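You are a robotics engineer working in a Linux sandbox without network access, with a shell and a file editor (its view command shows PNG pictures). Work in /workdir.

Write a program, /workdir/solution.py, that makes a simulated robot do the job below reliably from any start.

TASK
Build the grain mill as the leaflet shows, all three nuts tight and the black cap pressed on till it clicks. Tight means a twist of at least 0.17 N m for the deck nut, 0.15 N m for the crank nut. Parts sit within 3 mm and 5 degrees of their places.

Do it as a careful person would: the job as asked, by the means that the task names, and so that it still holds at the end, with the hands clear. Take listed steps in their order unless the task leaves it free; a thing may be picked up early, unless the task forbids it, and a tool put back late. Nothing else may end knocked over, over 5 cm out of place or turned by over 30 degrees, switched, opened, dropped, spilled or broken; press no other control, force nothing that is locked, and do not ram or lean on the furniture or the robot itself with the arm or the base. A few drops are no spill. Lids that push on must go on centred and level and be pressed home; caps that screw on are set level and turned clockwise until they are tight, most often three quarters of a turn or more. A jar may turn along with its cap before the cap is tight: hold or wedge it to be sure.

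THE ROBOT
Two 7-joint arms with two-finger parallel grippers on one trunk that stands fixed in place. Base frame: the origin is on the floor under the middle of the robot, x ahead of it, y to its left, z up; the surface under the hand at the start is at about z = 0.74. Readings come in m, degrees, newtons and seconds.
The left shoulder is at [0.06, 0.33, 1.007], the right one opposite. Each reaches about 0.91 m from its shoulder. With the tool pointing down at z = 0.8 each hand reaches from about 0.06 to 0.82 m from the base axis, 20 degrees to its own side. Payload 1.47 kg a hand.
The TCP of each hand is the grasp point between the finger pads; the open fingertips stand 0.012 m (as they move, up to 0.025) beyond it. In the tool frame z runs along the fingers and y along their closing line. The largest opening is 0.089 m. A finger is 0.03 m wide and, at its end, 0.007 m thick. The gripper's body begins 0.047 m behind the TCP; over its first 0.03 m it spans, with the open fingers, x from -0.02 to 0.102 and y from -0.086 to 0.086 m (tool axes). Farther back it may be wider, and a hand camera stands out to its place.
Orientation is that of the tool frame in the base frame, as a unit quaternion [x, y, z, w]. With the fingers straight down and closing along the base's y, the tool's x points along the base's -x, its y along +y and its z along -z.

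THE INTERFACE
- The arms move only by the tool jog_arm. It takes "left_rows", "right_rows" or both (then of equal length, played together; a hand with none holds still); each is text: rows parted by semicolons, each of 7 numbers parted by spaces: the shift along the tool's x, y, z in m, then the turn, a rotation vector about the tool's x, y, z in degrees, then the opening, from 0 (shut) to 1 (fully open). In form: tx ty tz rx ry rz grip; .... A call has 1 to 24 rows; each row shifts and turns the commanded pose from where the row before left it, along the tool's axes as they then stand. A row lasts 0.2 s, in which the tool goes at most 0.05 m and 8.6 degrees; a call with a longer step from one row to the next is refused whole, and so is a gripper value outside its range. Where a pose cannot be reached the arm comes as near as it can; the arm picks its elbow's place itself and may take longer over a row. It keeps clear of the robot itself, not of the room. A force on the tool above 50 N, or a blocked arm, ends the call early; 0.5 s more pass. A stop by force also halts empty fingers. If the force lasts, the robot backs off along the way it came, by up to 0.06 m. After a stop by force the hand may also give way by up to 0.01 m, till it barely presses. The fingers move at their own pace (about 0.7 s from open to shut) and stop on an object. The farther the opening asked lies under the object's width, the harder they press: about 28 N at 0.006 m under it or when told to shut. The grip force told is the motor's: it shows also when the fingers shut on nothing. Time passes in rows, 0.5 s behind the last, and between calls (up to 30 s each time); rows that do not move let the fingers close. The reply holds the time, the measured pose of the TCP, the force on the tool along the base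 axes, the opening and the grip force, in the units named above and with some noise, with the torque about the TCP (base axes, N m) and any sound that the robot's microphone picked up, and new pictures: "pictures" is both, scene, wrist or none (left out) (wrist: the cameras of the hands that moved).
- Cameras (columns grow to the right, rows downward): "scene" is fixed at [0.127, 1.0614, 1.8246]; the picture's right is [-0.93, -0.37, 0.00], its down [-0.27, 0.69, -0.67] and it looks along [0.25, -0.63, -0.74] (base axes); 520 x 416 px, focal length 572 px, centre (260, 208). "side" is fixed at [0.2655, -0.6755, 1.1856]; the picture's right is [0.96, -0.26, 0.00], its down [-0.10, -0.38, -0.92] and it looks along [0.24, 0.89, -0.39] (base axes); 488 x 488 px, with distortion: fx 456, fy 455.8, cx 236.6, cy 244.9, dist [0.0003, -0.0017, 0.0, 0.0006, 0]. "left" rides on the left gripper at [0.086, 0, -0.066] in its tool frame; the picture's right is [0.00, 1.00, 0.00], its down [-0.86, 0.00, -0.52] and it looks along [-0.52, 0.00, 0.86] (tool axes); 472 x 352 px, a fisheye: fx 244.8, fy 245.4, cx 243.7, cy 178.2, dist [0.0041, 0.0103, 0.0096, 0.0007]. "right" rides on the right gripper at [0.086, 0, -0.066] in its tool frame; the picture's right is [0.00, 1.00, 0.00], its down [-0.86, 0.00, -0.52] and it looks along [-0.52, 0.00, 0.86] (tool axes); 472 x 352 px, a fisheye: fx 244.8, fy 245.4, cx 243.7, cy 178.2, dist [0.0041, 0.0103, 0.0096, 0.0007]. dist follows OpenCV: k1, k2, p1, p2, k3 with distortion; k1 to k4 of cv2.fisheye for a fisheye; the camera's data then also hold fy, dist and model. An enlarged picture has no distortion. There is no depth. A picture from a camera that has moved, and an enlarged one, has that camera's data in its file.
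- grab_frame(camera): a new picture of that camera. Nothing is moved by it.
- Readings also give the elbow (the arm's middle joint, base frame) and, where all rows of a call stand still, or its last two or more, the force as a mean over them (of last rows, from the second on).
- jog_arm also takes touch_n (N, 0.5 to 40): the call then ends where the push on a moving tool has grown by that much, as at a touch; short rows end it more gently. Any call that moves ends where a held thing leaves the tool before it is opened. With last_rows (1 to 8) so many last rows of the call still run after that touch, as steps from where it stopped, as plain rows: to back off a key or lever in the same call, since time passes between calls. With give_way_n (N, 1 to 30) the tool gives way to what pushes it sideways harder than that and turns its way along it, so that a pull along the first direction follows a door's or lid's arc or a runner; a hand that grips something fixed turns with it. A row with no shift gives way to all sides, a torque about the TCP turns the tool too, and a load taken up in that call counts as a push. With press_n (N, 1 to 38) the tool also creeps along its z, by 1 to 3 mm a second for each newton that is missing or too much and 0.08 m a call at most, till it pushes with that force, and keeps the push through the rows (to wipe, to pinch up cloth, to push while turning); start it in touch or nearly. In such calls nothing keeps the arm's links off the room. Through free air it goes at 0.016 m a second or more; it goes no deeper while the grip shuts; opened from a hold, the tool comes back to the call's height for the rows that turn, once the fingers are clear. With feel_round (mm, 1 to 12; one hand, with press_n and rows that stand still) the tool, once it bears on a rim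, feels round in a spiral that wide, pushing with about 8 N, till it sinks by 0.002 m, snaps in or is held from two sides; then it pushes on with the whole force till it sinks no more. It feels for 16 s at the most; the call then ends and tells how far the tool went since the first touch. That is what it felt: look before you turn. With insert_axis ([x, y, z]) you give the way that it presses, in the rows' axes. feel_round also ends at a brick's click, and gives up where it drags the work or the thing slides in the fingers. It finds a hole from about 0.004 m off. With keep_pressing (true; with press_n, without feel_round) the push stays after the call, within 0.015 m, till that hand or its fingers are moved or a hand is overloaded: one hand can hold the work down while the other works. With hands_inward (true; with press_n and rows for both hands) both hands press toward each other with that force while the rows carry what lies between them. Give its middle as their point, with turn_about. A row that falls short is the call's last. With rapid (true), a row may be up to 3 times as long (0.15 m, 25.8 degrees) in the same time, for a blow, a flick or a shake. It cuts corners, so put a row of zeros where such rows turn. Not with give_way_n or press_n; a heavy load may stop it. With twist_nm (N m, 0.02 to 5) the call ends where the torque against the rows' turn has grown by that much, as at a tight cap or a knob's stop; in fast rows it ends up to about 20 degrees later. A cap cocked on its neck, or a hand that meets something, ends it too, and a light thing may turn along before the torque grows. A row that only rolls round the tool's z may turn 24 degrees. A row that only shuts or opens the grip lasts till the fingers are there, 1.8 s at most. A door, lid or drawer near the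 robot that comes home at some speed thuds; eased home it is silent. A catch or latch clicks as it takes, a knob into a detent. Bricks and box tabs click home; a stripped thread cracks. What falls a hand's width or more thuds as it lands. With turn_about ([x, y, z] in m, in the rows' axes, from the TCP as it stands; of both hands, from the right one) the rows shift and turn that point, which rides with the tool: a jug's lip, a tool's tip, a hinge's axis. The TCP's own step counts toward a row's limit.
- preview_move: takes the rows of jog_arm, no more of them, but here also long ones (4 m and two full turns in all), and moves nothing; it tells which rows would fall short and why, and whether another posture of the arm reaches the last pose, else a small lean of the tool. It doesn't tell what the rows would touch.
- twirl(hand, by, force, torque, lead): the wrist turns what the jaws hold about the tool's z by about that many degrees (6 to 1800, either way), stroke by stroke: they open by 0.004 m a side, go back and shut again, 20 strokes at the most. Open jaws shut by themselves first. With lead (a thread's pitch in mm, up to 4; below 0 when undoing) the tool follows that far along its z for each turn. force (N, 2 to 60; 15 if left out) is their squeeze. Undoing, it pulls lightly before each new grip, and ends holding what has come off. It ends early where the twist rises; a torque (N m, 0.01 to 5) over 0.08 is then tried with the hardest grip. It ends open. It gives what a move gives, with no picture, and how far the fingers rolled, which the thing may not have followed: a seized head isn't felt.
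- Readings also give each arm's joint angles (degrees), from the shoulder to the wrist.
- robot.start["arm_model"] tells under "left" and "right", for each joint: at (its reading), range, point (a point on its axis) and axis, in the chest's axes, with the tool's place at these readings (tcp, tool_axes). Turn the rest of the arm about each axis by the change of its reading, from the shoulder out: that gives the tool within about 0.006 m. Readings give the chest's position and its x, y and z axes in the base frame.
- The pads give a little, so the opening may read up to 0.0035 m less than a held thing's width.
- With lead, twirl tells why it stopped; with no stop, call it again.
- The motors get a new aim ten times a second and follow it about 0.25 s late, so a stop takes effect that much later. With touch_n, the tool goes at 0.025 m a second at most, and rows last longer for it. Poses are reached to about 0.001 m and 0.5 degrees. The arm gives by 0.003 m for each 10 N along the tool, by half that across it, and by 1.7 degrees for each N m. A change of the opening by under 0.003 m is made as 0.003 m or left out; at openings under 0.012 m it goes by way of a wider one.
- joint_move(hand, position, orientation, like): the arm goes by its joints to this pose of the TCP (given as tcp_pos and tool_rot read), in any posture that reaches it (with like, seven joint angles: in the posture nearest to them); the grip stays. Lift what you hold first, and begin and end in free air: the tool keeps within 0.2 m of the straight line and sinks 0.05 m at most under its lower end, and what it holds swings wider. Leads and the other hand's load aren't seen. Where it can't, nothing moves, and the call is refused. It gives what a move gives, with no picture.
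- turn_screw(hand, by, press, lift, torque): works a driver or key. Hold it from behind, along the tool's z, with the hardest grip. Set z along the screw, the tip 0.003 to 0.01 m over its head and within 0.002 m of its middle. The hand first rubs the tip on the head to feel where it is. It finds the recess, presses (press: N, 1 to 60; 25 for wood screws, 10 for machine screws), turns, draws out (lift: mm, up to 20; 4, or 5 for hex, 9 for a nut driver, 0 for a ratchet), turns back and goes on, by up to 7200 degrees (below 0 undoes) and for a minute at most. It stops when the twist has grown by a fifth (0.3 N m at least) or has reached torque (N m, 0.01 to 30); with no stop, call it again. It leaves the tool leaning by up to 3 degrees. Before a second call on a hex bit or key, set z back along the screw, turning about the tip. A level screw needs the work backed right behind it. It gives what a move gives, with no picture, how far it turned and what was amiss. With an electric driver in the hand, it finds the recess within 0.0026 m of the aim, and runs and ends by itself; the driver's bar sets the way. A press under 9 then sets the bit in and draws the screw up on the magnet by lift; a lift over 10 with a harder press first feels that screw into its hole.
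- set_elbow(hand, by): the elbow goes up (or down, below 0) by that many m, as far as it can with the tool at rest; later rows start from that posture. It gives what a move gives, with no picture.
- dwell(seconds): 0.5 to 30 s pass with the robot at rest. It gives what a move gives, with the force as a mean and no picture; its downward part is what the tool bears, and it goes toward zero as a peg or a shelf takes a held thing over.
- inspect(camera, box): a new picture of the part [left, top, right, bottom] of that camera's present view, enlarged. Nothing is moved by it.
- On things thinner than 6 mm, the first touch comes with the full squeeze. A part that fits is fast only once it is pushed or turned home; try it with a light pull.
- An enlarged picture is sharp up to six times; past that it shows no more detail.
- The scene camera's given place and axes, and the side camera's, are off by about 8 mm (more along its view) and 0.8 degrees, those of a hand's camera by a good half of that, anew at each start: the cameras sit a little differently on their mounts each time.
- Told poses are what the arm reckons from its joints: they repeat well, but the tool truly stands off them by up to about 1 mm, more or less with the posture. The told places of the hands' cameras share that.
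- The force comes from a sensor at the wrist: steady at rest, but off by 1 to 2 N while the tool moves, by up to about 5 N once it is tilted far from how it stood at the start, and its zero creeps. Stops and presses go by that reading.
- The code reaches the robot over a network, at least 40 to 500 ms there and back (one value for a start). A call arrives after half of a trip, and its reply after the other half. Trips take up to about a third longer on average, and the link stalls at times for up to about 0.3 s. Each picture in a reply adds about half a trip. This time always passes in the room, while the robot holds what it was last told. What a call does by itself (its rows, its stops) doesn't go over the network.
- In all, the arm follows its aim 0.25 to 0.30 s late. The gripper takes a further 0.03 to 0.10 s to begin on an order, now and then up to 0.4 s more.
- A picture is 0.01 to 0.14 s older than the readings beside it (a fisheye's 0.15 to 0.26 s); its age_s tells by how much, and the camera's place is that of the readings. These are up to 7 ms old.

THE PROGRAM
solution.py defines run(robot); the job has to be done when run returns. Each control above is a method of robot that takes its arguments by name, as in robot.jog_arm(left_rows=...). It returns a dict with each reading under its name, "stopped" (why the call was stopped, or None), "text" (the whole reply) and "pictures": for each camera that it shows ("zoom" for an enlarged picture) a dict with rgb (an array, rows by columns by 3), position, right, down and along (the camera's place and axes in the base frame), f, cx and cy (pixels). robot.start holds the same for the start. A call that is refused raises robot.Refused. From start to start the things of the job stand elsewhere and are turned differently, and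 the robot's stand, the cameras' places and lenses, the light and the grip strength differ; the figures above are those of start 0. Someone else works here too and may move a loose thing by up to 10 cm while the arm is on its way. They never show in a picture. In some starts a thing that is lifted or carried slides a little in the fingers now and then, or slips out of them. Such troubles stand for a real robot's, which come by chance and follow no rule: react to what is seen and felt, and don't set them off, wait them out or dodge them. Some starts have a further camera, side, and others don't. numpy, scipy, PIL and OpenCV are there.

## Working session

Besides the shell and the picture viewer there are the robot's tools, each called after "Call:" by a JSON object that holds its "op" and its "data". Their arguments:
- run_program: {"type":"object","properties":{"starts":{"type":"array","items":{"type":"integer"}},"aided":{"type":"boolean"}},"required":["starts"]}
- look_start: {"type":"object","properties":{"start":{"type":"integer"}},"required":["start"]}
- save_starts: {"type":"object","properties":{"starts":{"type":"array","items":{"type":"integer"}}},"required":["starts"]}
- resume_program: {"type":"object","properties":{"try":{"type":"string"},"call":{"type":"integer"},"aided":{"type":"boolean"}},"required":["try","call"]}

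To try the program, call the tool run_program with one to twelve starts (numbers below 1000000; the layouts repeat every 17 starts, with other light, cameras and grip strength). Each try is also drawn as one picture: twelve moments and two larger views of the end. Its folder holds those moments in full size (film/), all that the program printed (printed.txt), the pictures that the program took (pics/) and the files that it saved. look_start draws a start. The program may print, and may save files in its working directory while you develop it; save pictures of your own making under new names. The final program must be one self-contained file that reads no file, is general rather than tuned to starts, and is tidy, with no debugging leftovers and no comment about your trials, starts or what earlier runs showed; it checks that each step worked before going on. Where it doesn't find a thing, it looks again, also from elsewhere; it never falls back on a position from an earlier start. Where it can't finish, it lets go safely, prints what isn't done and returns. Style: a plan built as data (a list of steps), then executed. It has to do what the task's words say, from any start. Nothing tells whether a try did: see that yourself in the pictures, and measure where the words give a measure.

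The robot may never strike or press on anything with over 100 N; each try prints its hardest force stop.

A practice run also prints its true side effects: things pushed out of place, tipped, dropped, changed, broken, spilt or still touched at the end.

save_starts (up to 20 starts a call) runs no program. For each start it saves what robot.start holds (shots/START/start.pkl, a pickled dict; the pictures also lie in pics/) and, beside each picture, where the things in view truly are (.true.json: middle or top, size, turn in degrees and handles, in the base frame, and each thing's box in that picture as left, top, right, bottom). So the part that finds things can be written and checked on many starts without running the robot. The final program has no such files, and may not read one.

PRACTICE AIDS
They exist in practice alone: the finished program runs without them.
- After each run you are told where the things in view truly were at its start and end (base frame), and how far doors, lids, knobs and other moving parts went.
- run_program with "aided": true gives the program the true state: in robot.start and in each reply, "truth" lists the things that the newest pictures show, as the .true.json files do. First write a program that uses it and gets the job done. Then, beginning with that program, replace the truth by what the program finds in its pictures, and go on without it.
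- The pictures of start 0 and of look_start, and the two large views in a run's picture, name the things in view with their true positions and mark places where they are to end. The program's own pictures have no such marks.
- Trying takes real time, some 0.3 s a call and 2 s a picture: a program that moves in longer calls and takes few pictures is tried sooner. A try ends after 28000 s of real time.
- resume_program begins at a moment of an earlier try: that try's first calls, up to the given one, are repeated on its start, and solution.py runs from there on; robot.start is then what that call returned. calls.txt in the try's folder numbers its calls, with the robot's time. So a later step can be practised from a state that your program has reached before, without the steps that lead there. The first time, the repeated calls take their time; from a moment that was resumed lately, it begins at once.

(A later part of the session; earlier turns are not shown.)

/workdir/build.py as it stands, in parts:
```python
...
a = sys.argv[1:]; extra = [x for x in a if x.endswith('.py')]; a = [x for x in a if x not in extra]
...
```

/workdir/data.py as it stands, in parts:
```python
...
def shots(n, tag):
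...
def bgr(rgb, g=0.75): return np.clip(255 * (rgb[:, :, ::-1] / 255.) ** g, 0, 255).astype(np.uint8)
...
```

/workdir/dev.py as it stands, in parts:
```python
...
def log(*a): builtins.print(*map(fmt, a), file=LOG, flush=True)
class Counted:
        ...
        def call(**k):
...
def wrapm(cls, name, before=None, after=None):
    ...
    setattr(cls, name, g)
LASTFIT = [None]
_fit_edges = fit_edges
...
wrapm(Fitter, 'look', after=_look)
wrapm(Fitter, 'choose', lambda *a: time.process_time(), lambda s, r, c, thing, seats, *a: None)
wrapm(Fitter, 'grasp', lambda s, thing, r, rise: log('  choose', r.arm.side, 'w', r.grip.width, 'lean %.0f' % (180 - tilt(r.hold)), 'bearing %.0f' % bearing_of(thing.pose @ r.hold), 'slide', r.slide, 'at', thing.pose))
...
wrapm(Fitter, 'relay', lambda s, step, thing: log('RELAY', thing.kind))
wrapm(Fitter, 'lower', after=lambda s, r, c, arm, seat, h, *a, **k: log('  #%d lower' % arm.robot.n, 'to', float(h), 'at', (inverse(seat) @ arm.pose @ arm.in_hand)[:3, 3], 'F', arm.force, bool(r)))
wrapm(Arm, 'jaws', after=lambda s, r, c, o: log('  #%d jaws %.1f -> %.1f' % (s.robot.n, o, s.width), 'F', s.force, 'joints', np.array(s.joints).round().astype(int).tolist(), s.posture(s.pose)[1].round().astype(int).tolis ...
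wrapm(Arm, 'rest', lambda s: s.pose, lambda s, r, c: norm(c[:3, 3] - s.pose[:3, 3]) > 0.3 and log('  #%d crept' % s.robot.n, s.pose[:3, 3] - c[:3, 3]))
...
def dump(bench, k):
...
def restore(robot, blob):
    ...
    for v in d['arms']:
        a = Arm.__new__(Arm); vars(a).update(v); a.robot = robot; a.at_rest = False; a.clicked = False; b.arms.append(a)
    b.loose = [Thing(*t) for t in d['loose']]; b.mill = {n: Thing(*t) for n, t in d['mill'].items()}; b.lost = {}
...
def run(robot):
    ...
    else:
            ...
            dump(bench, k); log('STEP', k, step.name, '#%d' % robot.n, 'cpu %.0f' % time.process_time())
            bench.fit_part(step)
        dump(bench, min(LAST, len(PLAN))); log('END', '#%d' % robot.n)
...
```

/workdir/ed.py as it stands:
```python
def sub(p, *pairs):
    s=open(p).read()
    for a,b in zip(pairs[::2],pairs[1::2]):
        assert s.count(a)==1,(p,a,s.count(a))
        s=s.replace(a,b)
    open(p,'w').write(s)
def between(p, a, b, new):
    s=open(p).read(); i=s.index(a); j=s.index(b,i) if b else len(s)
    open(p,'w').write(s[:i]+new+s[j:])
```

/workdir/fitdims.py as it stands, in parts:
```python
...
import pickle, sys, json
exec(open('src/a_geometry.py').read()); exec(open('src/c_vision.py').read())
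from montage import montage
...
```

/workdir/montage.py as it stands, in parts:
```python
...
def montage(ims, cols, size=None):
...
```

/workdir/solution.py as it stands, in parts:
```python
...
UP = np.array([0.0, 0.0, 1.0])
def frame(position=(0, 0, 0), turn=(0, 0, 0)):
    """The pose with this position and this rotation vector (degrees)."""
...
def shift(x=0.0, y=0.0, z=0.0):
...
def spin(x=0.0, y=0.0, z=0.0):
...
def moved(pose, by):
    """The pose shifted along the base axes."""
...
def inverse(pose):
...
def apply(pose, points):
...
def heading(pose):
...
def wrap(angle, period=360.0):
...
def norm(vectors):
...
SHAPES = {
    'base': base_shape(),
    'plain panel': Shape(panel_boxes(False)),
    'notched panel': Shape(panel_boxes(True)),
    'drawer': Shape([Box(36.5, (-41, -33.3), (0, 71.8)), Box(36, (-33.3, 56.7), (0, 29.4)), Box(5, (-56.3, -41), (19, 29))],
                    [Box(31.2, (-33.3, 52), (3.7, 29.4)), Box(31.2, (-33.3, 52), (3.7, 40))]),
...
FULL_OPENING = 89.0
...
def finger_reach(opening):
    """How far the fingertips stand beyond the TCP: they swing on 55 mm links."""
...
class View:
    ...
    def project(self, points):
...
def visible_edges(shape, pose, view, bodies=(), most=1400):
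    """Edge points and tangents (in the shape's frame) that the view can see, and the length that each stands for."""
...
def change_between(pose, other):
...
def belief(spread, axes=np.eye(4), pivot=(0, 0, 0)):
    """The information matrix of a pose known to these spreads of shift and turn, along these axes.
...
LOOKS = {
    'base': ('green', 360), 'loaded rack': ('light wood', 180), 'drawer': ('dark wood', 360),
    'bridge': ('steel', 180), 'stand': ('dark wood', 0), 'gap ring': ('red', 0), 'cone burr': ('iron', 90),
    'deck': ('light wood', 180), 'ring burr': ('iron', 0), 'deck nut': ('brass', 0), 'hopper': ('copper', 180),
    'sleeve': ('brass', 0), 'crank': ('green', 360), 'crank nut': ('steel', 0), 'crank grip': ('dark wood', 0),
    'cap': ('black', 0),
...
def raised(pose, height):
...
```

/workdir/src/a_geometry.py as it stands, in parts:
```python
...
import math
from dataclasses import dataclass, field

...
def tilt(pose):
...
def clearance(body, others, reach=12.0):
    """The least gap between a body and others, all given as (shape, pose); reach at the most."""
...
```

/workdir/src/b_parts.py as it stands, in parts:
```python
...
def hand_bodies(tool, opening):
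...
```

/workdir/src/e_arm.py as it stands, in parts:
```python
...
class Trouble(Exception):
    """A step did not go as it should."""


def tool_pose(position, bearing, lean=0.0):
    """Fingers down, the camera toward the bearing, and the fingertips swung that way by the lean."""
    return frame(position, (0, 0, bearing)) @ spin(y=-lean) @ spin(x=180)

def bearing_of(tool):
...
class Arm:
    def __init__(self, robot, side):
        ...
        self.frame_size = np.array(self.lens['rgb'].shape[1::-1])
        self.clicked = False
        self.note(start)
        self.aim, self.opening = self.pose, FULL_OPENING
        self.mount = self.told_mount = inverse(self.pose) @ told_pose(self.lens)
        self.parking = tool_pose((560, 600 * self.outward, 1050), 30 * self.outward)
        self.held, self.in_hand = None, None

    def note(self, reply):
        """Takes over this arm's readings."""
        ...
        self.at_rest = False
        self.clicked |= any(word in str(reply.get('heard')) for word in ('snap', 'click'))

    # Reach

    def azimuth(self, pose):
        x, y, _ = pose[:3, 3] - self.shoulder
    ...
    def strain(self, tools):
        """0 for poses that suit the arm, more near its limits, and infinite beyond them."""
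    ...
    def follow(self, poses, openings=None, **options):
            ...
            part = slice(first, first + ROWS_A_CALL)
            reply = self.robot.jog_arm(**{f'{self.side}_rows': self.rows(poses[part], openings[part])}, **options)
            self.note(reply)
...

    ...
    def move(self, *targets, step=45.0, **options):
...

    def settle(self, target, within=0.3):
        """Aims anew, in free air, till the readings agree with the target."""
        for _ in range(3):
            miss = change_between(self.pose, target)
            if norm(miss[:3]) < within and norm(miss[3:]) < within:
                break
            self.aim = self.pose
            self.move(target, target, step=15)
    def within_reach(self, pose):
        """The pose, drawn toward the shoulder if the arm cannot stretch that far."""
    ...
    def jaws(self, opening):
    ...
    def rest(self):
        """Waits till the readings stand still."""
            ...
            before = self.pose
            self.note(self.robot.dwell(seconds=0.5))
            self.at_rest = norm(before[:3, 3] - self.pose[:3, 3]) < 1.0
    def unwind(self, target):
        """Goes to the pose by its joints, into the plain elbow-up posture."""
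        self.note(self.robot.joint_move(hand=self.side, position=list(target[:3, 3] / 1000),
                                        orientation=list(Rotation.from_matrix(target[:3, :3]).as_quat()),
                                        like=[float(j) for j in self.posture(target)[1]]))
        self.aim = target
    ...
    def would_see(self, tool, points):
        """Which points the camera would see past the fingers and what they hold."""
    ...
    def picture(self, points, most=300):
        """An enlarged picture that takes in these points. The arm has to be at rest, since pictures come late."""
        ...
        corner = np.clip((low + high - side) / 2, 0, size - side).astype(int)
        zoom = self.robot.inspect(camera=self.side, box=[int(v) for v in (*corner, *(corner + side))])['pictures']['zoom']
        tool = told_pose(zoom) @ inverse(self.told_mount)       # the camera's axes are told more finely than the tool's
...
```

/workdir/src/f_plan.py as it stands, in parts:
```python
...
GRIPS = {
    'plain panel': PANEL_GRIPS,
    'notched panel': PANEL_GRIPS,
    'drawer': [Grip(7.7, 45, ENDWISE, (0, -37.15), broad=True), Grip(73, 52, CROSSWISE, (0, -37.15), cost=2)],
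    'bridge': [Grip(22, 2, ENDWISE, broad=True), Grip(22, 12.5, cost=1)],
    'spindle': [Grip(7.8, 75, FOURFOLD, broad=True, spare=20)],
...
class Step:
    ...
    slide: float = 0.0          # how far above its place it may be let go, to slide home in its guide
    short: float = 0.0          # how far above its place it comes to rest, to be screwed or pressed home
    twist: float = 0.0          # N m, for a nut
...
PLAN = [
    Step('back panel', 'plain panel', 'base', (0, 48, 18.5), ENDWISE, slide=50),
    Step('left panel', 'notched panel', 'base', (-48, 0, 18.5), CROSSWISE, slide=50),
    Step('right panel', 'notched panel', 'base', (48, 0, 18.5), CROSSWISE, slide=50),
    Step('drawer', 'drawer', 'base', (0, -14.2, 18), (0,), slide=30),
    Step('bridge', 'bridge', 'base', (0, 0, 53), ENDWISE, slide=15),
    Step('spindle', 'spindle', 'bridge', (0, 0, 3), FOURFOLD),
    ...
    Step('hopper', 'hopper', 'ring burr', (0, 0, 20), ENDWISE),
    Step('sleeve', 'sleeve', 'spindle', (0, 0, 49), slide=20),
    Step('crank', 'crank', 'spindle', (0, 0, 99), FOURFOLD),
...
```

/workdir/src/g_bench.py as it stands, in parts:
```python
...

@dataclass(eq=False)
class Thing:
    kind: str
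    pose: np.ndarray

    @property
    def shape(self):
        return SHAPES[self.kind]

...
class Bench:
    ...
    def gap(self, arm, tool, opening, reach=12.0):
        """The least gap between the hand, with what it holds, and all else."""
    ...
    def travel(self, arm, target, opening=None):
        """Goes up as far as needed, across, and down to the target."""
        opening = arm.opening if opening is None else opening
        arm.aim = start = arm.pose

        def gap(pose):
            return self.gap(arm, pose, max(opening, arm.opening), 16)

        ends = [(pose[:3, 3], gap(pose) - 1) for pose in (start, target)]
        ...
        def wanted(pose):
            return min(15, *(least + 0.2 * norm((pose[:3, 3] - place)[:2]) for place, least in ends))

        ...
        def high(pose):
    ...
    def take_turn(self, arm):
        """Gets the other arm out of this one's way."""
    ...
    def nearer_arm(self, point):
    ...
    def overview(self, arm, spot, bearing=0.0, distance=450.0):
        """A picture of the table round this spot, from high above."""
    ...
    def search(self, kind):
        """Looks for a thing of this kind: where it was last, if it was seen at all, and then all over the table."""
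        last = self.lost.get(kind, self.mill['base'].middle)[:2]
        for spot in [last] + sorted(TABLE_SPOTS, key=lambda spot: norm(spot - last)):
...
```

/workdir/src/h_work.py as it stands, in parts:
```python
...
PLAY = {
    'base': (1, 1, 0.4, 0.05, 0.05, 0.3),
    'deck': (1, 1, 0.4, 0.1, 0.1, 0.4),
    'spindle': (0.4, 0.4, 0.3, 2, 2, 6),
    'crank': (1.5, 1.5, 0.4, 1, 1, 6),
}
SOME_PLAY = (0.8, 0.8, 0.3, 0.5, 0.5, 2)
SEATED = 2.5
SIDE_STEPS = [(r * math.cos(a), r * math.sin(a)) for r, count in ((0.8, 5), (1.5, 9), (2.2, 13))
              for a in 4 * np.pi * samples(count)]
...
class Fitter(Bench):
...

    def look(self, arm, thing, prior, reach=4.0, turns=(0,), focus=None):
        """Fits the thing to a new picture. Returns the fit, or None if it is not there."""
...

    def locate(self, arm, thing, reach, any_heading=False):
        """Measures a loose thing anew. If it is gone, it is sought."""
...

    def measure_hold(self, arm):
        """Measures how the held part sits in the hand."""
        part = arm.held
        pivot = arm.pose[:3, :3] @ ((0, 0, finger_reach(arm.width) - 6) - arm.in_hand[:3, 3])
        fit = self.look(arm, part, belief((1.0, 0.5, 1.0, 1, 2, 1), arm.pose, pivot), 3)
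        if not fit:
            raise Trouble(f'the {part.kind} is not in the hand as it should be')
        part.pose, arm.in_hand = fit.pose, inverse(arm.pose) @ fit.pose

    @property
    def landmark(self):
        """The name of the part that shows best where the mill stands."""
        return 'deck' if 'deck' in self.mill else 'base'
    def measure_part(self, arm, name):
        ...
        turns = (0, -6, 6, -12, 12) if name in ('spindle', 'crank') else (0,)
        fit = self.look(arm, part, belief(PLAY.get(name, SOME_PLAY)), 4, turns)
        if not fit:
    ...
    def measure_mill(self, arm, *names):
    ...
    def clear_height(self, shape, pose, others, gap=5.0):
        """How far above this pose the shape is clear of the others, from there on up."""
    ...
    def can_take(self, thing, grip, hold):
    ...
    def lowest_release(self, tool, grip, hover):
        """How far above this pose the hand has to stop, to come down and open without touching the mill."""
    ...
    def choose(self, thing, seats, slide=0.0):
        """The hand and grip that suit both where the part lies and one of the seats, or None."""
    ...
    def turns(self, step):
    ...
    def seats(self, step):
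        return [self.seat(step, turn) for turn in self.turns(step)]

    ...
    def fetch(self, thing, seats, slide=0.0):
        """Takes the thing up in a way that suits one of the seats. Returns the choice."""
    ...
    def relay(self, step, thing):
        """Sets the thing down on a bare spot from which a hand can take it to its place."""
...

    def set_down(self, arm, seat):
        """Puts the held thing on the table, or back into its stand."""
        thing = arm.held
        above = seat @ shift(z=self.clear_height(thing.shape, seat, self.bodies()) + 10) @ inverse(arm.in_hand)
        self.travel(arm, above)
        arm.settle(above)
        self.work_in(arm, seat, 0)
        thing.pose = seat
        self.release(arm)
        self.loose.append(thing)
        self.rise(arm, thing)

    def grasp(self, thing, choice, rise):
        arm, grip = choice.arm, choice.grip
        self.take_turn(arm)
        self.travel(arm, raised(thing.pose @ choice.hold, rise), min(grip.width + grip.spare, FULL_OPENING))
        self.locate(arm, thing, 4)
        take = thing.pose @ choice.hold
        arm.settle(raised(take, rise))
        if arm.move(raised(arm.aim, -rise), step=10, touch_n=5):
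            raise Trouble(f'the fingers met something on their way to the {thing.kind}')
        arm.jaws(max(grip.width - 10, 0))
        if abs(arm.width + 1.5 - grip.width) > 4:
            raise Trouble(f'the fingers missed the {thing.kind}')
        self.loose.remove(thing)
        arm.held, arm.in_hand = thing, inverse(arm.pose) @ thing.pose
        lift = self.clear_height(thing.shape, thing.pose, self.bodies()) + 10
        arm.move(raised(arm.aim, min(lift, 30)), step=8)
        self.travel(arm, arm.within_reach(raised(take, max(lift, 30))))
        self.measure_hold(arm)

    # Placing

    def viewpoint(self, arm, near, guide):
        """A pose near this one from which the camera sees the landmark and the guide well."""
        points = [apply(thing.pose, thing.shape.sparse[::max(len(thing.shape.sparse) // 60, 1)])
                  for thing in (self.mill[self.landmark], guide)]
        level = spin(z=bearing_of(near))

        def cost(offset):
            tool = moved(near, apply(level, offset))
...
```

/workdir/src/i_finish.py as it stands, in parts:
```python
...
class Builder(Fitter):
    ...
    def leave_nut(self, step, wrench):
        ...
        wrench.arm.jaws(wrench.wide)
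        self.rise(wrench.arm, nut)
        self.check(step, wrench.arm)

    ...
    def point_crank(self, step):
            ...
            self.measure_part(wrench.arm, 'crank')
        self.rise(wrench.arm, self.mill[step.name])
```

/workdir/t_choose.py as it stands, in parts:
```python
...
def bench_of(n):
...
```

```bash
cd /workdir && python - <<'E'
from ed import sub, between
sub('src/e_arm.py', '''    """A step did not go as it should."""
''', '''    """A step did not go as it should."""


class Dropped(Trouble):
    """The held part has left the fingers."""
''',
'''        self.clicked = False
        self.note(start)
''', '''        self.clicked = False
        self.held = self.in_hand = self.held_width = None
        self.note(start)
''',
'''        self.held, self.in_hand = None, None

''', '''
''',
'''for word in ('snap', 'click'))
''', '''for word in ('snap', 'click'))
        if self.held and ('left the tool' in str(reply.get('stopped')) or self.width < self.held_width - 4):
            self.aim = self.pose
            raise Dropped(f'the {self.held.kind} slipped out of the fingers')
''',
'''    def settle(self, target, within=0.3):
        """Aims anew, in free air, till the readings agree with the target."""
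        for _ in range(3):
            miss = change_between(self.pose, target)
            if norm(miss[:3]) < within and norm(miss[3:]) < within:
                break
''', '''    def settle(self, target):
        """Aims anew, in free air, till the readings agree with the target."""
        for _ in range(2):
            miss = change_between(self.pose, target)
            if norm(miss[:2]) < 0.45 and abs(miss[2]) < 0.9 and norm(miss[3:]) < 0.4:
                break
''')

sub('src/f_plan.py', '''    short: float = 0.0 ''', '''    between: tuple = ()         # parts that it has to pass through or between as well,
    below: float = math.inf     # from this height above its place on down
    short: float = 0.0 ''',
"ENDWISE, slide=15),", "ENDWISE, slide=15, between=('left panel', 'right panel')),",
"(0, 0, 49), slide=20),", "(0, 0, 49), slide=20, between=('hopper',), below=51),")

sub('src/g_bench.py', '''max(opening, arm.opening), 16)
''', '''max(opening, arm.opening), room + 1)
''', '''        arm.aim = start = arm.pose
''', '''        arm.aim = start = arm.pose
        room = 22 if arm.held else 15
''', "return min(15, *(least", "return min(room, *(least",
'''    pose: np.ndarray

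    @property
    def shape''', '''    pose: np.ndarray
    origin: np.ndarray = None   # where it was taken up

    @property
    def shape''')

between('src/h_work.py', "SIDE_STEPS =", "@dataclass", '''SIDE_STEPS = [(0.38 * math.sqrt(k + 2) * math.cos(2.4 * k), 0.38 * math.sqrt(k + 2) * math.sin(2.4 * k)) for k in range(36)]


''')
between('src/h_work.py', "    def look(", "    def locate(", '''    def look(self, arm, thing, prior, reach=4.0, turns=(0,), heights=(0,)):
        """Fits the thing to a new picture. Returns the fit, or None if it is not there."""
        arm.rest()
        if thing is arm.held:
            thing.pose = arm.pose @ arm.in_hand
        view = arm.picture(np.concatenate([apply(raised(thing.pose, h), thing.shape.sparse) for h in (heights[0], heights[-1])]))
        bodies = self.bodies(but=thing)
        if arm.held and arm.held is not thing:
            bodies.append((arm.held.shape, view.tool @ arm.in_hand))
        axes = arm.pose[:3, [0, 2]] if thing is arm.held else np.eye(3)[:, :2]
        fit = find_near(thing.shape, thing.pose, view, prior, bodies, reach, axes, turns, heights)
        return fit if fit.support > 0.35 else None

''')
between('src/h_work.py', "    def measure_hold(", "    @property\n    def landmark", '''    def measure_hold(self, arm):
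        """Measures how the held part sits in the hand. It may have slid down in the fingers."""
        part, tips = arm.held, (0, 0, finger_reach(arm.width))
        pivot = arm.pose[:3, :3] @ (tips - 6 * UP - arm.in_hand[:3, 3])
        grasped = apply(arm.pose @ arm.in_hand, part.shape.sparse)[:, 2].max() - apply(arm.pose, tips)[2]
        slides = -np.arange(0, np.clip(grasped + 4, 6, 24), 1.5)
        fit = self.look(arm, part, belief((1.0, 0.5, 1.0, 1, 2, 1), arm.pose, pivot), 1.8, heights=slides)
        if not fit:
            raise Trouble(f'the {part.kind} is not in the hand as it should be')
        part.pose, arm.in_hand = fit.pose, inverse(arm.pose) @ fit.pose

''')
between('src/h_work.py', "    def set_down(", None, '''    def set_down(self, arm, seat):
        """Puts the held thing on the table, or back into its rack or stand."""
        thing = arm.held

        def above():
            return seat @ shift(z=self.clear_height(thing.shape, seat, self.bodies()) + 15) @ inverse(arm.in_hand)

        self.travel(arm, arm.within_reach(above()))
        self.measure_hold(arm)
        arm.settle(above())
        self.work_in(arm, seat, 0)
        thing.pose = seat
        self.release(arm)
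        self.loose.append(thing)
        self.back_off(arm)

    def grasp(self, thing, choice, rise):
        arm, grip = choice.arm, choice.grip
        self.take_turn(arm)
        self.travel(arm, raised(thing.pose @ choice.hold, rise), min(grip.width + grip.spare, FULL_OPENING))
        self.locate(arm, thing, 4)
        take = thing.pose @ choice.hold
        arm.settle(raised(take, rise))
        if arm.move(raised(arm.aim, -rise), step=10, touch_n=5):
            raise Trouble(f'the fingers met something on their way to the {thing.kind}')
        arm.jaws(max(grip.width - 10, 0))
        if abs(arm.width + 1.5 - grip.width) > 4:
            raise Trouble(f'the fingers missed the {thing.kind}')
        self.loose.remove(thing)
        thing.origin = thing.pose
        arm.held, arm.in_hand, arm.held_width = thing, inverse(arm.pose) @ thing.pose, arm.width
        lift = max(self.clear_height(thing.shape, thing.pose, self.bodies()) + 15, 30)
        arm.move(raised(arm.aim, 30), step=8)
        if lift > 30:
            self.travel(arm, arm.within_reach(raised(take, lift)))
        self.measure_hold(arm)

    # Placing

    def viewpoint(self, arm, near, *parts):
        """A pose near this one from which the camera sees the landmark and these parts well."""
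        points = [apply(thing.pose, thing.shape.sparse[::max(len(thing.shape.sparse) // 60, 1)])
                  for thing in (self.mill[self.landmark], *parts)]
        level = spin(z=bearing_of(near))

        def cost(offset):
            tool = moved(near, apply(level, offset))
            if not np.isfinite(arm.strain(tool)) or self.gap(arm, tool, arm.opening, 6) < 3:
                return np.inf
            return norm(np.array(offset)) / 500 - sum(min(arm.would_see(tool, some).mean(), 0.6) for some in points)

        return moved(near, apply(level, min(itertools.product((0, -40, -80, -120), (0, -70, 70), (0, 40, 80)), key=cost)))

    def stages(self, step, choice):
        """The seats that the part is to be in line with on its way down, each with the height where that ends."""
        seat, end = self.seats(step)[choice.seat], choice.slide + step.short
        if not step.between:
            return [(seat, end)]
        tops = np.array([apply(part.pose, part.shape.high * UP) for part in map(self.mill.get, step.between)])
        x, y, _ = tops[-1] - tops[0]
        turn = wrap(math.degrees(math.atan2(y, x)) - heading(seat), 180) if len(tops) > 1 else 0
        centred = frame((*tops.mean(0)[:2], seat[2, 3]), (0, 0, heading(seat) + turn))
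        return [(seat, step.below), (centred, end)] if np.isfinite(step.below) else [(centred, end)]

    def line_up(self, step, choice):
        """Brings the held part straight above its place, and down to just over its guide."""
        arm, guides = choice.arm, (step.guide, *step.between)

        def above(gap, extra):
            seat = self.stages(step, choice)[0][0]
            height = self.clear_height(arm.held.shape, seat, [part.body for part in self.mill.values()], gap)
            return seat @ shift(z=height + extra) @ inverse(arm.in_hand)

        self.travel(arm, self.viewpoint(arm, arm.within_reach(above(5, 15)), *map(self.mill.get, guides)))
        self.measure_mill(arm, *guides)
        self.travel(arm, arm.within_reach(above(5, 10)))
        self.measure_hold(arm)
        if not arm.move(above(1.3, 3), step=8, touch_n=5):
            arm.settle(above(1.3, 3))

    def offset_from(self, arm, seat):
        """Where the held part is, in the frame of its place."""
        return (inverse(seat) @ arm.pose @ arm.in_hand)[:3, 3]

    def lower(self, arm, seat, height, first=()):
        """Lowers the held part along the seat's axis to this height, or till it touches. Returns whether it did."""
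        start = first[-1] if first else arm.aim
        way = height - (inverse(seat) @ (start if first else arm.pose) @ arm.in_hand)[2, 3]
        return arm.move(*first, moved(start, seat[:3, 2] * way), step=3, touch_n=5) is not None

    def work_in(self, arm, seat, height):
        """Lowers the held part to this height. At each stop the hand first gives way to the guide. Where the part
        stays on a rim, the hand looks whether it has slid, and tries again a little to each side in turn."""
        rim, centre, tries, first = np.inf, seat, [], ()
        for _ in range(3 * len(SIDE_STEPS)):
            touched = self.lower(arm, seat, height or -6, first)
            reached, first = self.offset_from(arm, seat)[2], ()
            if reached < height + SEATED:
                return
            if abs(reached - rim) > 2.5:
                rim, tries = reached, None
                if touched:
                    continue
            if tries is None or len(tries) % 12 == 0:
                self.measure_hold(arm)
                x, y, rim = self.offset_from(arm, seat)
                if rim < height + SEATED:
                    return
                if tries is None:
                    centre, tries = seat @ shift(x / 2, y / 2), list(SIDE_STEPS)
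            if not tries:
                break
            aside = centre @ shift(*tries.pop(0), rim + 2.5) @ inverse(arm.in_hand)
            first = moved(arm.aim, 2.5 * seat[:3, 2]), aside, aside
        raise Trouble(f'the {arm.held.kind} does not go in')

    def release(self, arm):
        arm.held = None
        arm.jaws(arm.width + 7)

    def back_off(self, arm):
        """Takes the hand, with what it holds, clear of all else: upward, or backward if it points sideways."""
        way = UP if arm.pose[2, 2] < -0.55 else -arm.pose[:3, 2]
        length = next((s for s in range(10, 200, 5) if self.gap(arm, moved(arm.aim, s * way), arm.opening, 12) > 8), 100)
        arm.move(arm.within_reach(moved(arm.aim, length * way)), step=15)

    def check(self, step, arm):
        """Looks whether the part sits in its place. If it does not, it counts as loose again."""
        part = self.mill[step.name]
        self.travel(arm, self.viewpoint(arm, arm.within_reach(raised(arm.pose, 20)), part), FULL_OPENING)
        self.measure_mill(arm)
        fit = self.look(arm, part, belief(PLAY.get(step.name, SOME_PLAY)), 2, heights=np.arange(0, step.slide + 12, 2.0))
        return fit

    def place(self, step):
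        """Fetches the step's part and puts it in its place."""
        if not any(thing.kind == step.kind for thing in self.loose):
            self.search(step.kind)
        things = sorted((thing for thing in self.loose if thing.kind == step.kind), key=lambda thing: thing.pose[0, 3])
        thing = next((thing for thing in things if self.choose(thing, self.seats(step), step.slide)), None)
        if not thing:
            thing = things[0]
            self.relay(step, thing)
        choice = self.fetch(thing, self.seats(step), step.slide)
        arm = choice.arm
        self.line_up(step, choice)
        for count, (seat, height) in enumerate(self.stages(step, choice)):
            if count:
                arm.settle(seat @ shift(z=self.offset_from(arm, seat)[2]) @ inverse(arm.in_hand))
            self.work_in(arm, seat, height)
        self.release(arm)
        thing.pose = self.seats(step)[0] @ shift(z=step.short)
        self.mill[step.name] = thing
        self.back_off(arm)
        self.check(step, arm)

    # After a trouble

    def write_off(self, arm):
        """Notes that the held part has fallen. It is sought where it came from first, if the hand is still there."""
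        thing, arm.held = arm.held, None
        below = apply(arm.pose @ arm.in_hand, thing.shape.middle)
        thing.pose, self.lost[thing.kind] = thing.origin, below
        if norm((below - thing.middle)[:2]) < 10:
            self.loose.append(thing)
        arm.jaws(arm.held_width + 7)

    def clear_hands(self, dropped):
        """Leaves both hands empty, open and clear of everything."""
        for arm in self.arms:
            arm.aim = arm.pose
            if arm.held and dropped:
                self.write_off(arm)
            elif arm.held:
                try:
                    self.back_off(arm)
                    self.set_down(arm, arm.held.origin)
                except Dropped:
                    self.write_off(arm)
            elif arm.opening < arm.width + 3:
                arm.jaws(arm.width + 8)
            if self.gap(arm, arm.pose, arm.opening, 12) < 8:
                self.back_off(arm)

    def carry_out(self, step):
        """Does a step of the plan, trying again after each trouble. Returns whether it is done."""
        for _ in range(6):
            try:
                if step.name not in self.mill:
                    self.place(step)
                if step.finish:
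                    getattr(self, step.finish)(step)
                return True
            except Trouble as trouble:
                print(f'{step.name}: {trouble}')
                self.clear_hands(isinstance(trouble, Dropped))
        return False
''')
sub('src/i_finish.py', "        self.rise(wrench.arm, nut)\n", "        self.back_off(wrench.arm)\n", "        self.rise(wrench.arm, self.mill[step.name])", "        self.back_off(wrench.arm)")
sub('src/g_bench.py', '''        last = self.lost.get(kind''', '''        if kind not in LOOKS:
            self.overview(self.nearer_arm(self.lost[kind]), self.lost[kind][:2])
            raise RuntimeError('cannot seek ' + kind)
        last = self.lost.get(kind''')

between('dev.py', "LASTFIT = [None]", "wrapm(Fitter, 'choose'", '''LASTFIT, LOOKED, PICS = [None], [], [0]
_find_near = find_near
def find_near(shape, pose, view, prior, bodies, *a):
    f = _find_near(shape, pose, view, prior, bodies, *a); LASTFIT[0] = (shape, f, view, bodies, pose); return f
def overlay(tag):
    shape, f, view, bodies, _ = LASTFIT[0]
    im = np.clip(255 * (view.rgb[:, :, ::-1] / 255.) ** 0.7, 0, 255).astype(np.uint8).copy()
    pts, _, _ = visible_edges(shape, f.pose, view, bodies, 500)
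    for p in view.project(apply(f.pose, pts)): cv2.circle(im, tuple(np.round(p * 4).astype(int)), 3, (0, 255, 255), -1, cv2.LINE_AA, 2)
    im = im[::-1, ::-1].copy(); cv2.putText(im, tag, (3, 14), 0, .5, (0, 0, 255), 1)
    cv2.imwrite('o%s.jpg' % tag.replace(' ', '_'), im)
KIND = {id(s): k for k, s in SHAPES.items()}
def _look(self, r, c, arm, thing, *a, **k):
    _, f, view, bodies, pose = LASTFIT[0]; overlay('%04d %s' % (arm.robot.n, thing.kind))
    LOOKED.append(dict(n=arm.robot.n, kind=thing.kind, held=thing is arm.held, pose=pose, fit=f.pose, bodies=[(KIND[id(s)], p) for s, p in bodies]))
    pickle.dump(LOOKED, open('looks.pkl', 'wb'))
    log('  #%d look' % arm.robot.n, arm.side[0], thing.kind + ('*' if thing is arm.held else ''), 'sup %.2f len %d' % (f.support, f.length), 'd', change_between(thing.pose, f.pose))
wrapm(Fitter, 'look', after=_look)
VIEWS = {}
def _picture(self, view, c, *a, **k):
    VIEWS[self.robot.n] = dict(tool=view.tool, mount=self.mount, opening=view.opening, f=view.focal, cx=view.centre[0] + .5, cy=view.centre[1] + .5, k=len(VIEWS))
    pickle.dump(VIEWS, open('views.pkl', 'wb'))
wrapm(Arm, 'picture', after=_picture)
def _overview(self, view, c, arm, *a, **k):
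    if self.loose: cv2.imwrite('o%04d_overview.jpg' % arm.robot.n, view.rgb[::-1, ::-1, ::-1])
wrapm(Bench, 'overview', after=_overview)
wrapm(Fitter, 'write_off', lambda s, arm: log('DROP', arm.held.kind, '#%d' % arm.robot.n, 'at', arm.pose @ arm.in_hand, 'origin', arm.held.origin, 'w', arm.width))
wrapm(Fitter, 'set_down', lambda s, arm, seat: log('SETDOWN', arm.held.kind, seat))
wrapm(Fitter, 'check', lambda s, step, arm: log('  CHECK'))
_print = builtins.print
def print(*a): _print(*a); log('TROUBLE', *a)
''')
between('dev.py', "wrapm(Fitter, 'lower'", "wrapm(Arm, 'jaws'", '''wrapm(Fitter, 'lower', after=lambda s, r, c, arm, seat, h, *a, **k: log('  #%d lower' % arm.robot.n, 'to', float(h), 'at', s.offset_from(arm, seat), 'F', arm.force, bool(r)))
''')
sub('dev.py', "bench.fit_part(step)", "assert bench.carry_out(step), 'gave up'", "a.clicked = False;", "a.clicked = False; a.held_width = None;")
E
python build.py 19 && python -m pyflakes solution.py 2>/dev/null | head; python -c "
exec(open('solution.py').read())"; sed -n '/def fetch/,/def set_down/p' src/h_work.py | head -5
```

```text
    def fetch(self, thing, seats, slide=0.0):
        """Takes the thing up in a way that suits one of the seats. Returns the choice."""
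        choice = self.choose(thing, seats, slide)
        rise = max(apply(thing.pose, thing.shape.corners)[:, 2].max() - thing.pose[2, 3] - choice.grip.low, 0) + 8
        lookout = choice.arm.within_reach(raised(thing.pose @ choice.hold, rise + 15) @ shift(z=-50))
```

```bash
cd /workdir && python - <<'E'
from ed import sub, between
between('src/h_work.py', "        rim, centre, tries, first = np.inf", "            if tries is None or len", '''        rim, last, centre, tries, first = np.inf, np.inf, seat, None, ()
        for _ in range(3 * len(SIDE_STEPS)):
            touched = self.lower(arm, seat, height or -6, first)
            before, last, first = last, self.offset_from(arm, seat)[2], ()
            if last < height + SEATED:
                return
            if touched and last < before - 1:
                continue
            if abs(last - rim) > 2.5:
                tries = None
''')
sub('src/h_work.py', "            elif arm.opening < arm.width + 3:", "            elif arm.opening < arm.width - 2:",
'''        return [self.seat(step, turn) for turn in self.turns(step)]''', '''        return [self.seat(step, turn) for turn in step.turns]''',
'''        """Fetches the step's part and puts it in its place."""
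''', '''        """Fetches the step's part and puts it in its place."""
        step = replace(step, turns=self.turns(step))
''',
'''belief(PLAY.get(name, SOME_PLAY)), 4, turns)''', '''belief(PLAY.get(name, SOME_PLAY)), 4, turns, (0, -2, -4, -6) if 'nut' in name else (0,))''')
sub('src/a_geometry.py', "import dataclass, field", "import dataclass, replace")
sub('src/e_arm.py', '''    def note(self, reply):''', '''    def call(self, control, **arguments):
        try:
            return getattr(self.robot, control)(**arguments)
        except self.robot.Refused as refusal:
            raise Trouble(f'the robot refused: {refusal}') from None

    def note(self, reply):''',
"self.robot.jog_arm(**{", "self.call('jog_arm', **{",
"self.robot.dwell(seconds=0.5)", "self.call('dwell', seconds=0.5)",
'''self.note(self.robot.joint_move(hand=self.side, position=list(target[:3, 3] / 1000),
                                        orientation=list(Rotation.from_matrix(target[:3, :3]).as_quat()),
                                        like=''', '''self.note(self.call('joint_move', hand=self.side, position=list(target[:3, 3] / 1000),
                            orientation=list(Rotation.from_matrix(target[:3, :3]).as_quat()),
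                            like=''',
"self.robot.inspect(camera=", "self.call('inspect', camera=")
E
cat t_choose.py data.py
```

```text
from data import *
R={**pickle.load(open('fa.pkl','rb')),**pickle.load(open('fb.pkl','rb'))}
class FR: pass
def bench_of(n):
    r=FR(); r.start=pickle.load(open(f'shots/{n}/start.pkl','rb')); b=Fitter(r)
    T=true_things(n); b.mill['base']=Thing(*next(t for t in T if t[0]=='base'))
    b.loose=[Thing(*t) for t in T if t[0] not in('base','deck nut')]
    b.adopt([Sighting(*c) for c in R[n]],{'deck nut':2,'cap':1,'crank nut':1})
    for s in shots(n,'survey'):
        v=view_of(s); b.walls+=leaflets(v,paint_masks(v))
    return b
if __name__=='__main__':
  for n in map(int,sys.argv[1:]):
    b=bench_of(n); out=[]; t0=time.time()
    for st in PLAN:
        th=min((t for t in b.loose if t.kind==st.kind),key=lambda t:t.pose[0,3])
        try:
            c=b.choose(st,th); out.append('%s%d%s%s'%(c.arm.side[0].upper(),round(180-tilt(c.hold)),'*' if c.grip.cost else '','/%d'%c.slide if c.slide else ''))
        except Trouble as e: out.append('FAIL:'+st.name)
        b.loose.remove(th); th.pose=b.seat(st,st.turns[0]); b.mill[st.name]=th
    print(n,*out,'%.0fs'%(time.time()-t0),flush=True)
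import pickle, json, glob, sys, time
for _f in sorted(glob.glob('src/[a-y]_*.py')):
    if 'v0' not in _f: exec(open(_f).read())
from montage import montage
np.set_printoptions(suppress=True, linewidth=200, precision=2)
def shots(n, tag):
    return [s for s in pickle.load(open(f'runs/{"011" if n < 8 else "012"}_start{n}/shots.pkl', 'rb')) if s['tag'] == tag]
def truth(n):
    T = {}
    for f in glob.glob(f'shots/{n}/pics/*.true.json'):
        for x in json.load(open(f))['things']: T[(x['name'], tuple(x['centre']))] = x
    return list(T.values())
def view_of(s, err=np.eye(4)): return View(s, s['tool'], inverse(s['tool']) @ told_pose(s) @ err, s['width'])
def bgr(rgb, g=0.75): return np.clip(255 * (rgb[:, :, ::-1] / 255.) ** g, 0, 255).astype(np.uint8)
NAMES={'mill base':'base','notched side panel':'notched panel','plain back panel':'plain panel','meal drawer':'drawer','spindle bridge':'bridge','square spindle':'spindle','gap ring':'gap ring','cone burr':'cone burr','bearing sleeve':'sleeve','mill deck':'deck','ring burr':'ring burr','copper hopper':'hopper','mill crank':'crank','crank grip':'crank grip','deck nut':'deck nut'}
def true_pose(t):
    k=NAMES[t['name']]; S=SHAPES[k]; R=spin(z=t['yaw'])
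    c=np.array(t['centre'])*1000; p=c-apply(R,S.middle)
    p[2]={'notched panel':746,'plain panel':746,'spindle':745,'deck':p[2]}.get(k,740)
    return k,moved(R,p)
def true_things(n):
    L=[true_pose(t) for t in truth(n)]
    for k,p in list(L):
        if k=='spindle': L.append(('stand',moved(p,(0,0,-5))))
        if k=='plain panel': L.append(('rack',moved(p,(0,0,-6))))
    return L
```

```bash
cd /workdir && python - <<'E'
from ed import sub, between
sub('t_choose.py', 'b=Fitter(r)', 'b=Builder(r)')
between('t_choose.py', "        try:\n", "        b.loose.remove", '''        st=replace(st,turns=b.turns(st))
        c=b.choose(th,b.seats(st),st.slide)
        out.append('%s%d%s%s'%(c.arm.side[0].upper(),round(180-tilt(c.hold)),'*' if c.grip.cost else '','/%d'%c.slide if c.slide else '') if c else 'FAIL:%s@%d,%d'%(st.name,*th.pose[:2,3]))
''')
E
(python t_choose.py 0 1 2 3 4 5 6 7 8 > a.txt 2>&1 & python t_choose.py 9 10 11 12 13 14 15 16 > b.txt 2>&1; wait); cat a.txt b.txt
```

```text
0 L0 L0 L10 L0 L0 L0 R40 L0/12 L40/11 L0/6 L0 L30 R20 R20/13 L10 L0 L0 L0 9s
1 L0 L0 L20 L10 L0 R10 L40 R0/12 L40/11 R0/6 L0 L0 R10 L0/13 R10* R0 R10 R10 10s
2 L20 L0 L30 R0 L0 R0 R40 R0/12 L40/11 R0/6 L0 R0 R0 R0/13 R0 R0 R0 L0 9s
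3 L10 L0 L20*/38 L0 L0 L10 L40 FAIL:cone burr@480,-255 L40/11 L0/6 L10 L10 R30 L0/13 L0 L0 L0 L0 9s
4 L0 L0 L10 L0 L0 R0 R40 L0/12 L40/11 R10/4 R0 L0 R10 L0/13 R0 R0 R0 R20 9s
5 L0 L0 L0 L0 L0 R10 L40 L0/12 L40/11 R0/6 L0 L0 R10 R0/13 R0 R0 R0 L0 10s
6 L0 L0 L0 L0 L0 R0 L40 L0/12 L40/11 L0/6 L10 L0 R10 L0/13 R0 R10 R0 L0 9s
7 L0 L0 L20 L0 L0 R10 R40 R0/12 L40/11 R0/6 L0 L0 R0 L0/13 R0 R0 R10 R0 10s
8 L0 L0 L0 L0 L0 R10 R40 R0/12 L40/11 R0/6 L0 L10 R0 R10/13 R0 L0 R0 R0 9s
9 L20 L0 L20*/38 L0 L0 R10 R40 R0/12 L40/11 R0/6 L0 R10 R10 L0/13 R0 R10 R0 R20 11s
10 L20*/38 L10 L20*/38 L20 R0 R20 R40 FAIL:cone burr@592,159 L40/11 R10/3 L0 L20 R10 FAIL:sleeve@786,-10 R20 R10 R20 R20 7s
11 L0 L0 L10*/39 L0 L0 L0 L40 L0/12 L40/12 L0/6 L0 L0 L0 L0/13 R20 R30 R10 L0 9s
12 L10 L0 L0 L0 L0 R0 R40 R0/12 L40/11 R0/6 R0 L10 R10 R10/13 L0 L0 R0 R0 7s
13 L20 L0 L20*/38 L0 L40/8 L10 R40 L0/12 L40/11 R30 L0 L10 R30 L0/13 L0 L0 L0 L0 9s
14 L30 L10 L30*/37 L0 L0 L20 L40 L0/12 L40/11 L0/6 L0 FAIL:back deck nut@739,124 R20 L0/13 L0 L0 L0 L0 10s
15 L10 L0 L10 L0 L0 L30 L40 L0/12 L40/11 L0/6 L0 L10 R20 R20/13 L0 R20 L10 R10 8s
16 L10 L0 L10 L0 L0 R0 R40 R0/12 L40/11 R20 R0 R0 R0 R0/13 R0 L0 R0 R0 8s
```

```bash
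cd /workdir && cat > t_x.py <<'E'
from t_choose import *
for n, name in ((10,'cone burr'),(10,'sleeve'),(14,'back deck nut')):
    b=bench_of(n)
    for st in PLAN:
        th=min((t for t in b.loose if t.kind==st.kind),key=lambda t:t.pose[0,3])
        if st.name==name: break
        b.loose.remove(th); th.pose=b.seat(st,st.turns[0]); b.mill[st.name]=th
    print(n,name,th.pose[:3,3],heading(th.pose),'base',b.mill['base'].pose[:3,3],heading(b.mill['base'].pose), 'walls',[(p[0,3].round(),s.low[1].round(),s.high[1].round()) for s,p in b.walls])
    for arm in b.arms:
        for g in GRIPS[th.kind]:
            for lean in (0,10,20,30,40,50,60):
                hs=[(be,g.tool(be,lean)) for be in g.bearings]
                r=[(be,h) for be,h in hs if np.isfinite(arm.strain(th.pose@h)) and np.isfinite(arm.strain(raised(th.pose@h,40)))]
                t=[be for be,h in r if b.can_take(th,g,h)]
                put=[be for be,h in hs if any(np.isfinite(arm.strain(s@h)) and b.lowest_release(s@h,g,60)<=st.slide for s in b.seats(st)[:1])]
                print(' ',arm.side,lean,'reach',len(r),'take',len(t),'put',len(put))
                if th.kind=='cone burr': break
E
python t_x.py
```

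```text
10 cone burr [592. 159. 740.] -136.0 base [665.  -8. 740.] -90.0 walls [(np.float64(747.0), np.float64(641.0), np.float64(747.0)), (np.float64(827.0), np.float64(-52.0), np.float64(214.0)), (np.float64(834.0), np.float64(-224.0), np.float64(-129.0)), (np.float64(813.0), np.float64(-639.0), np.float64(-480.0)), (np.float64(834.0), np.float64(-234.0), np.float64(158.0))]
  left 0 reach 4 take 4 put 4
  right 0 reach 0 take 0 put 4
10 sleeve [786. -10. 740.] 67.0 base [665.  -8. 740.] -90.0 walls [(np.float64(747.0), np.float64(641.0), np.float64(747.0)), (np.float64(827.0), np.float64(-52.0), np.float64(214.0)), (np.float64(834.0), np.float64(-224.0), np.float64(-129.0)), (np.float64(813.0), np.float64(-639.0), np.float64(-480.0)), (np.float64(834.0), np.float64(-234.0), np.float64(158.0))]
  left 0 reach 0 take 0 put 22
  left 10 reach 0 take 0 put 13
  left 20 reach 0 take 0 put 13
  left 30 reach 5 take 0 put 13
  left 40 reach 6 take 0 put 10
  left 50 reach 6 take 0 put 10
  left 60 reach 6 take 0 put 8
  right 0 reach 0 take 0 put 22
  right 10 reach 0 take 0 put 15
  right 20 reach 3 take 0 put 13
  right 30 reach 7 take 0 put 13
  right 40 reach 6 take 0 put 10
  right 50 reach 8 take 0 put 11
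  right 60 reach 5 take 0 put 8
14 back deck nut [739.26 124.52 739.98] 0.014393824620306526 base [621. 152. 740.] -92.0 walls [(np.float64(781.0), np.float64(234.0), np.float64(373.0)), (np.float64(776.0), np.float64(-49.0), np.float64(383.0)), (np.float64(770.0), np.float64(-629.0), np.float64(-336.0)), (np.float64(776.0), np.float64(-64.0), np.float64(168.0))]
  left 0 reach 22 take 0 put 20
  left 10 reach 13 take 0 put 20
  left 20 reach 13 take 0 put 13
  left 30 reach 11 take 0 put 9
  left 40 reach 11 take 0 put 3
  left 50 reach 9 take 0 put 4
  left 60 reach 7 take 0 put 4
  right 0 reach 0 take 0 put 0
  right 10 reach 0 take 0 put 3
  right 20 reach 0 take 0 put 6
  right 30 reach 4 take 0 put 7
  right 40 reach 5 take 0 put 4
  right 50 reach 5 take 0 put 6
  right 60 reach 5 take 0 put 4
```

```bash
cd /workdir && cat > t_x.py <<'E'
from t_choose import *
import collections
for n, name in ((10,'sleeve'),(14,'back deck nut')):
  for built in (0,1):
    b=bench_of(n)
    for st in PLAN:
        th=min((t for t in b.loose if t.kind==st.kind),key=lambda t:t.pose[0,3])
        if st.name==name: break
        if built: b.loose.remove(th); th.pose=b.seat(st,st.turns[0]); b.mill[st.name]=th
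    if not built: th=max((t for t in b.loose if t.kind==st.kind),key=lambda t:t.pose[0,3])
    print(n,name,'built',built, [(t.kind,*t.pose[:2,3].round()) for t in b.loose if norm(t.pose[:2,3]-th.pose[:2,3])<130])
    g=GRIPS[th.kind][0]
    for arm in b.arms:
        for lean in (0,10,20,30,40,50,60):
            out=[]
            for be in range(-180,180,15):
                tool=moved(g.tool(be,lean),th.pose[:3,3])
                if not (np.isfinite(arm.strain(tool)) and np.isfinite(arm.strain(raised(tool,40)))): continue
                c={k:min(clearance(body,o,8) for h in (0,10,25,50,80) for body in hand_bodies(raised(tool,h),g.width+12)) for k,o in (('w',b.walls),('m',[t.body for t in b.mill.values()]),('l',[t.body for t in b.loose if t is not th]))}
                k=min(c,key=c.get); out.append((c[k],'%d:%s%.0f'%(be,k,c[k])))
            if out: print('  ',arm.side[0],lean,*[o[1] for o in sorted(out,reverse=True)[:4]])
E
python t_x.py
```

```text
10 sleeve built 0 [('sleeve', np.float64(786.0), np.float64(-10.0))]
   l 30 -60:m7 15:m3 -15:m2 -30:m1
   l 40 -60:m2 -45:m-1 -75:m-2 0:m-5
   l 50 -75:m-6 -45:m-9 -15:m-10 15:m-12
   l 60 -75:l-9 0:m-15 -60:m-16 15:m-17
   r 20 15:m6 30:m4
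   r 30 60:m3 15:m3 -15:m2 0:m1
   r 40 75:m-2 -15:m-3 -30:m-4 0:m-5
   r 50 75:m-8 -30:m-8 -15:m-10 15:m-12
   r 60 75:l-10 0:m-15 -15:m-16 -30:m-16
10 sleeve built 1 [('sleeve', np.float64(786.0), np.float64(-10.0))]
   l 30 -60:m-7 0:m-9 -45:m-10 -15:m-12
   l 40 -75:m-7 -60:m-13 -45:m-16 0:m-17
   l 50 -75:m-8 -60:m-16 -45:m-16 0:m-22
   l 60 -75:m-8 -60:m-17 -45:m-17 30:m-22
   r 20 30:m-4 15:m-12
   r 30 60:m-8 45:m-9 0:m-9 -15:m-12
   r 40 75:m-7 60:m-13 45:m-15 -15:m-17
   r 50 75:m-8 60:m-16 45:m-17 -30:m-22
   r 60 75:m-8 60:m-17 45:m-17 0:m-22
14 back deck nut built 0 [('spindle', np.float64(715.0), np.float64(12.0)), ('stand', np.float64(715.0), np.float64(12.0)), ('deck nut', np.float64(739.0), np.float64(125.0))]
   l 0 -135:m7 60:w-1 -120:w-1 -180:m-2
   l 10 45:w6 60:w2 -45:m1 75:w-4
   l 20 45:m-0 75:w-2 -75:w-2 -15:m-3
   l 30 -75:w-0 -60:m-8 60:m-8 -90:w-8
   l 40 -60:m-10 -90:w-10 -75:m-11 -30:m-12
   l 50 -90:w-13 60:l-14 -75:m-14 45:m-17
   l 60 -75:m-14 -90:w-16 60:l-16 45:m-17
   r 30 60:m-8 30:m-10 15:m-11 45:m-15
   r 40 60:l-12 15:m-15 45:m-16 0:m-17
   r 50 60:l-14 0:m-17 -15:m-17 15:m-17
   r 60 60:l-16 75:l-16 0:m-17 15:m-17
14 back deck nut built 1 [('stand', np.float64(715.0), np.float64(12.0)), ('deck nut', np.float64(739.0), np.float64(125.0))]
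   l 0 -135:m1 -60:m-5 60:m-6 -120:m-6
   l 10 -45:m-2 45:m-5 30:w-6 -30:w-7
   l 20 0:m-6 -15:m-7 -75:m-7 45:m-8
   l 30 -75:m-8 -90:w-8 60:m-11 -105:w-12
   l 40 -90:w-10 60:m-12 -75:m-13 -60:m-17
   l 50 -90:w-13 60:m-16 -75:m-16 45:m-17
   l 60 60:m-13 -90:w-16 -75:m-16 45:m-17
   r 30 60:m-11 30:m-14 15:m-14 45:m-15
   r 40 75:m-8 60:m-12 45:m-17 15:m-17
   r 50 75:m-7 60:m-16 15:m-21 0:m-22
   r 60 75:m-6 60:m-13 15:m-22 0:m-22
```

```bash
cd /workdir && python - <<'E'
from data import *
ims=[]
for n,i in ((10,2),(10,6),(14,2),(14,1)):
    ims.append(bgr(shots(n,'survey')[i]['rgb'][::-1,::-1]))
cv2.imwrite('v/m.png', montage(ims,2,(472,472)))
E
```

```text
(no output)
```

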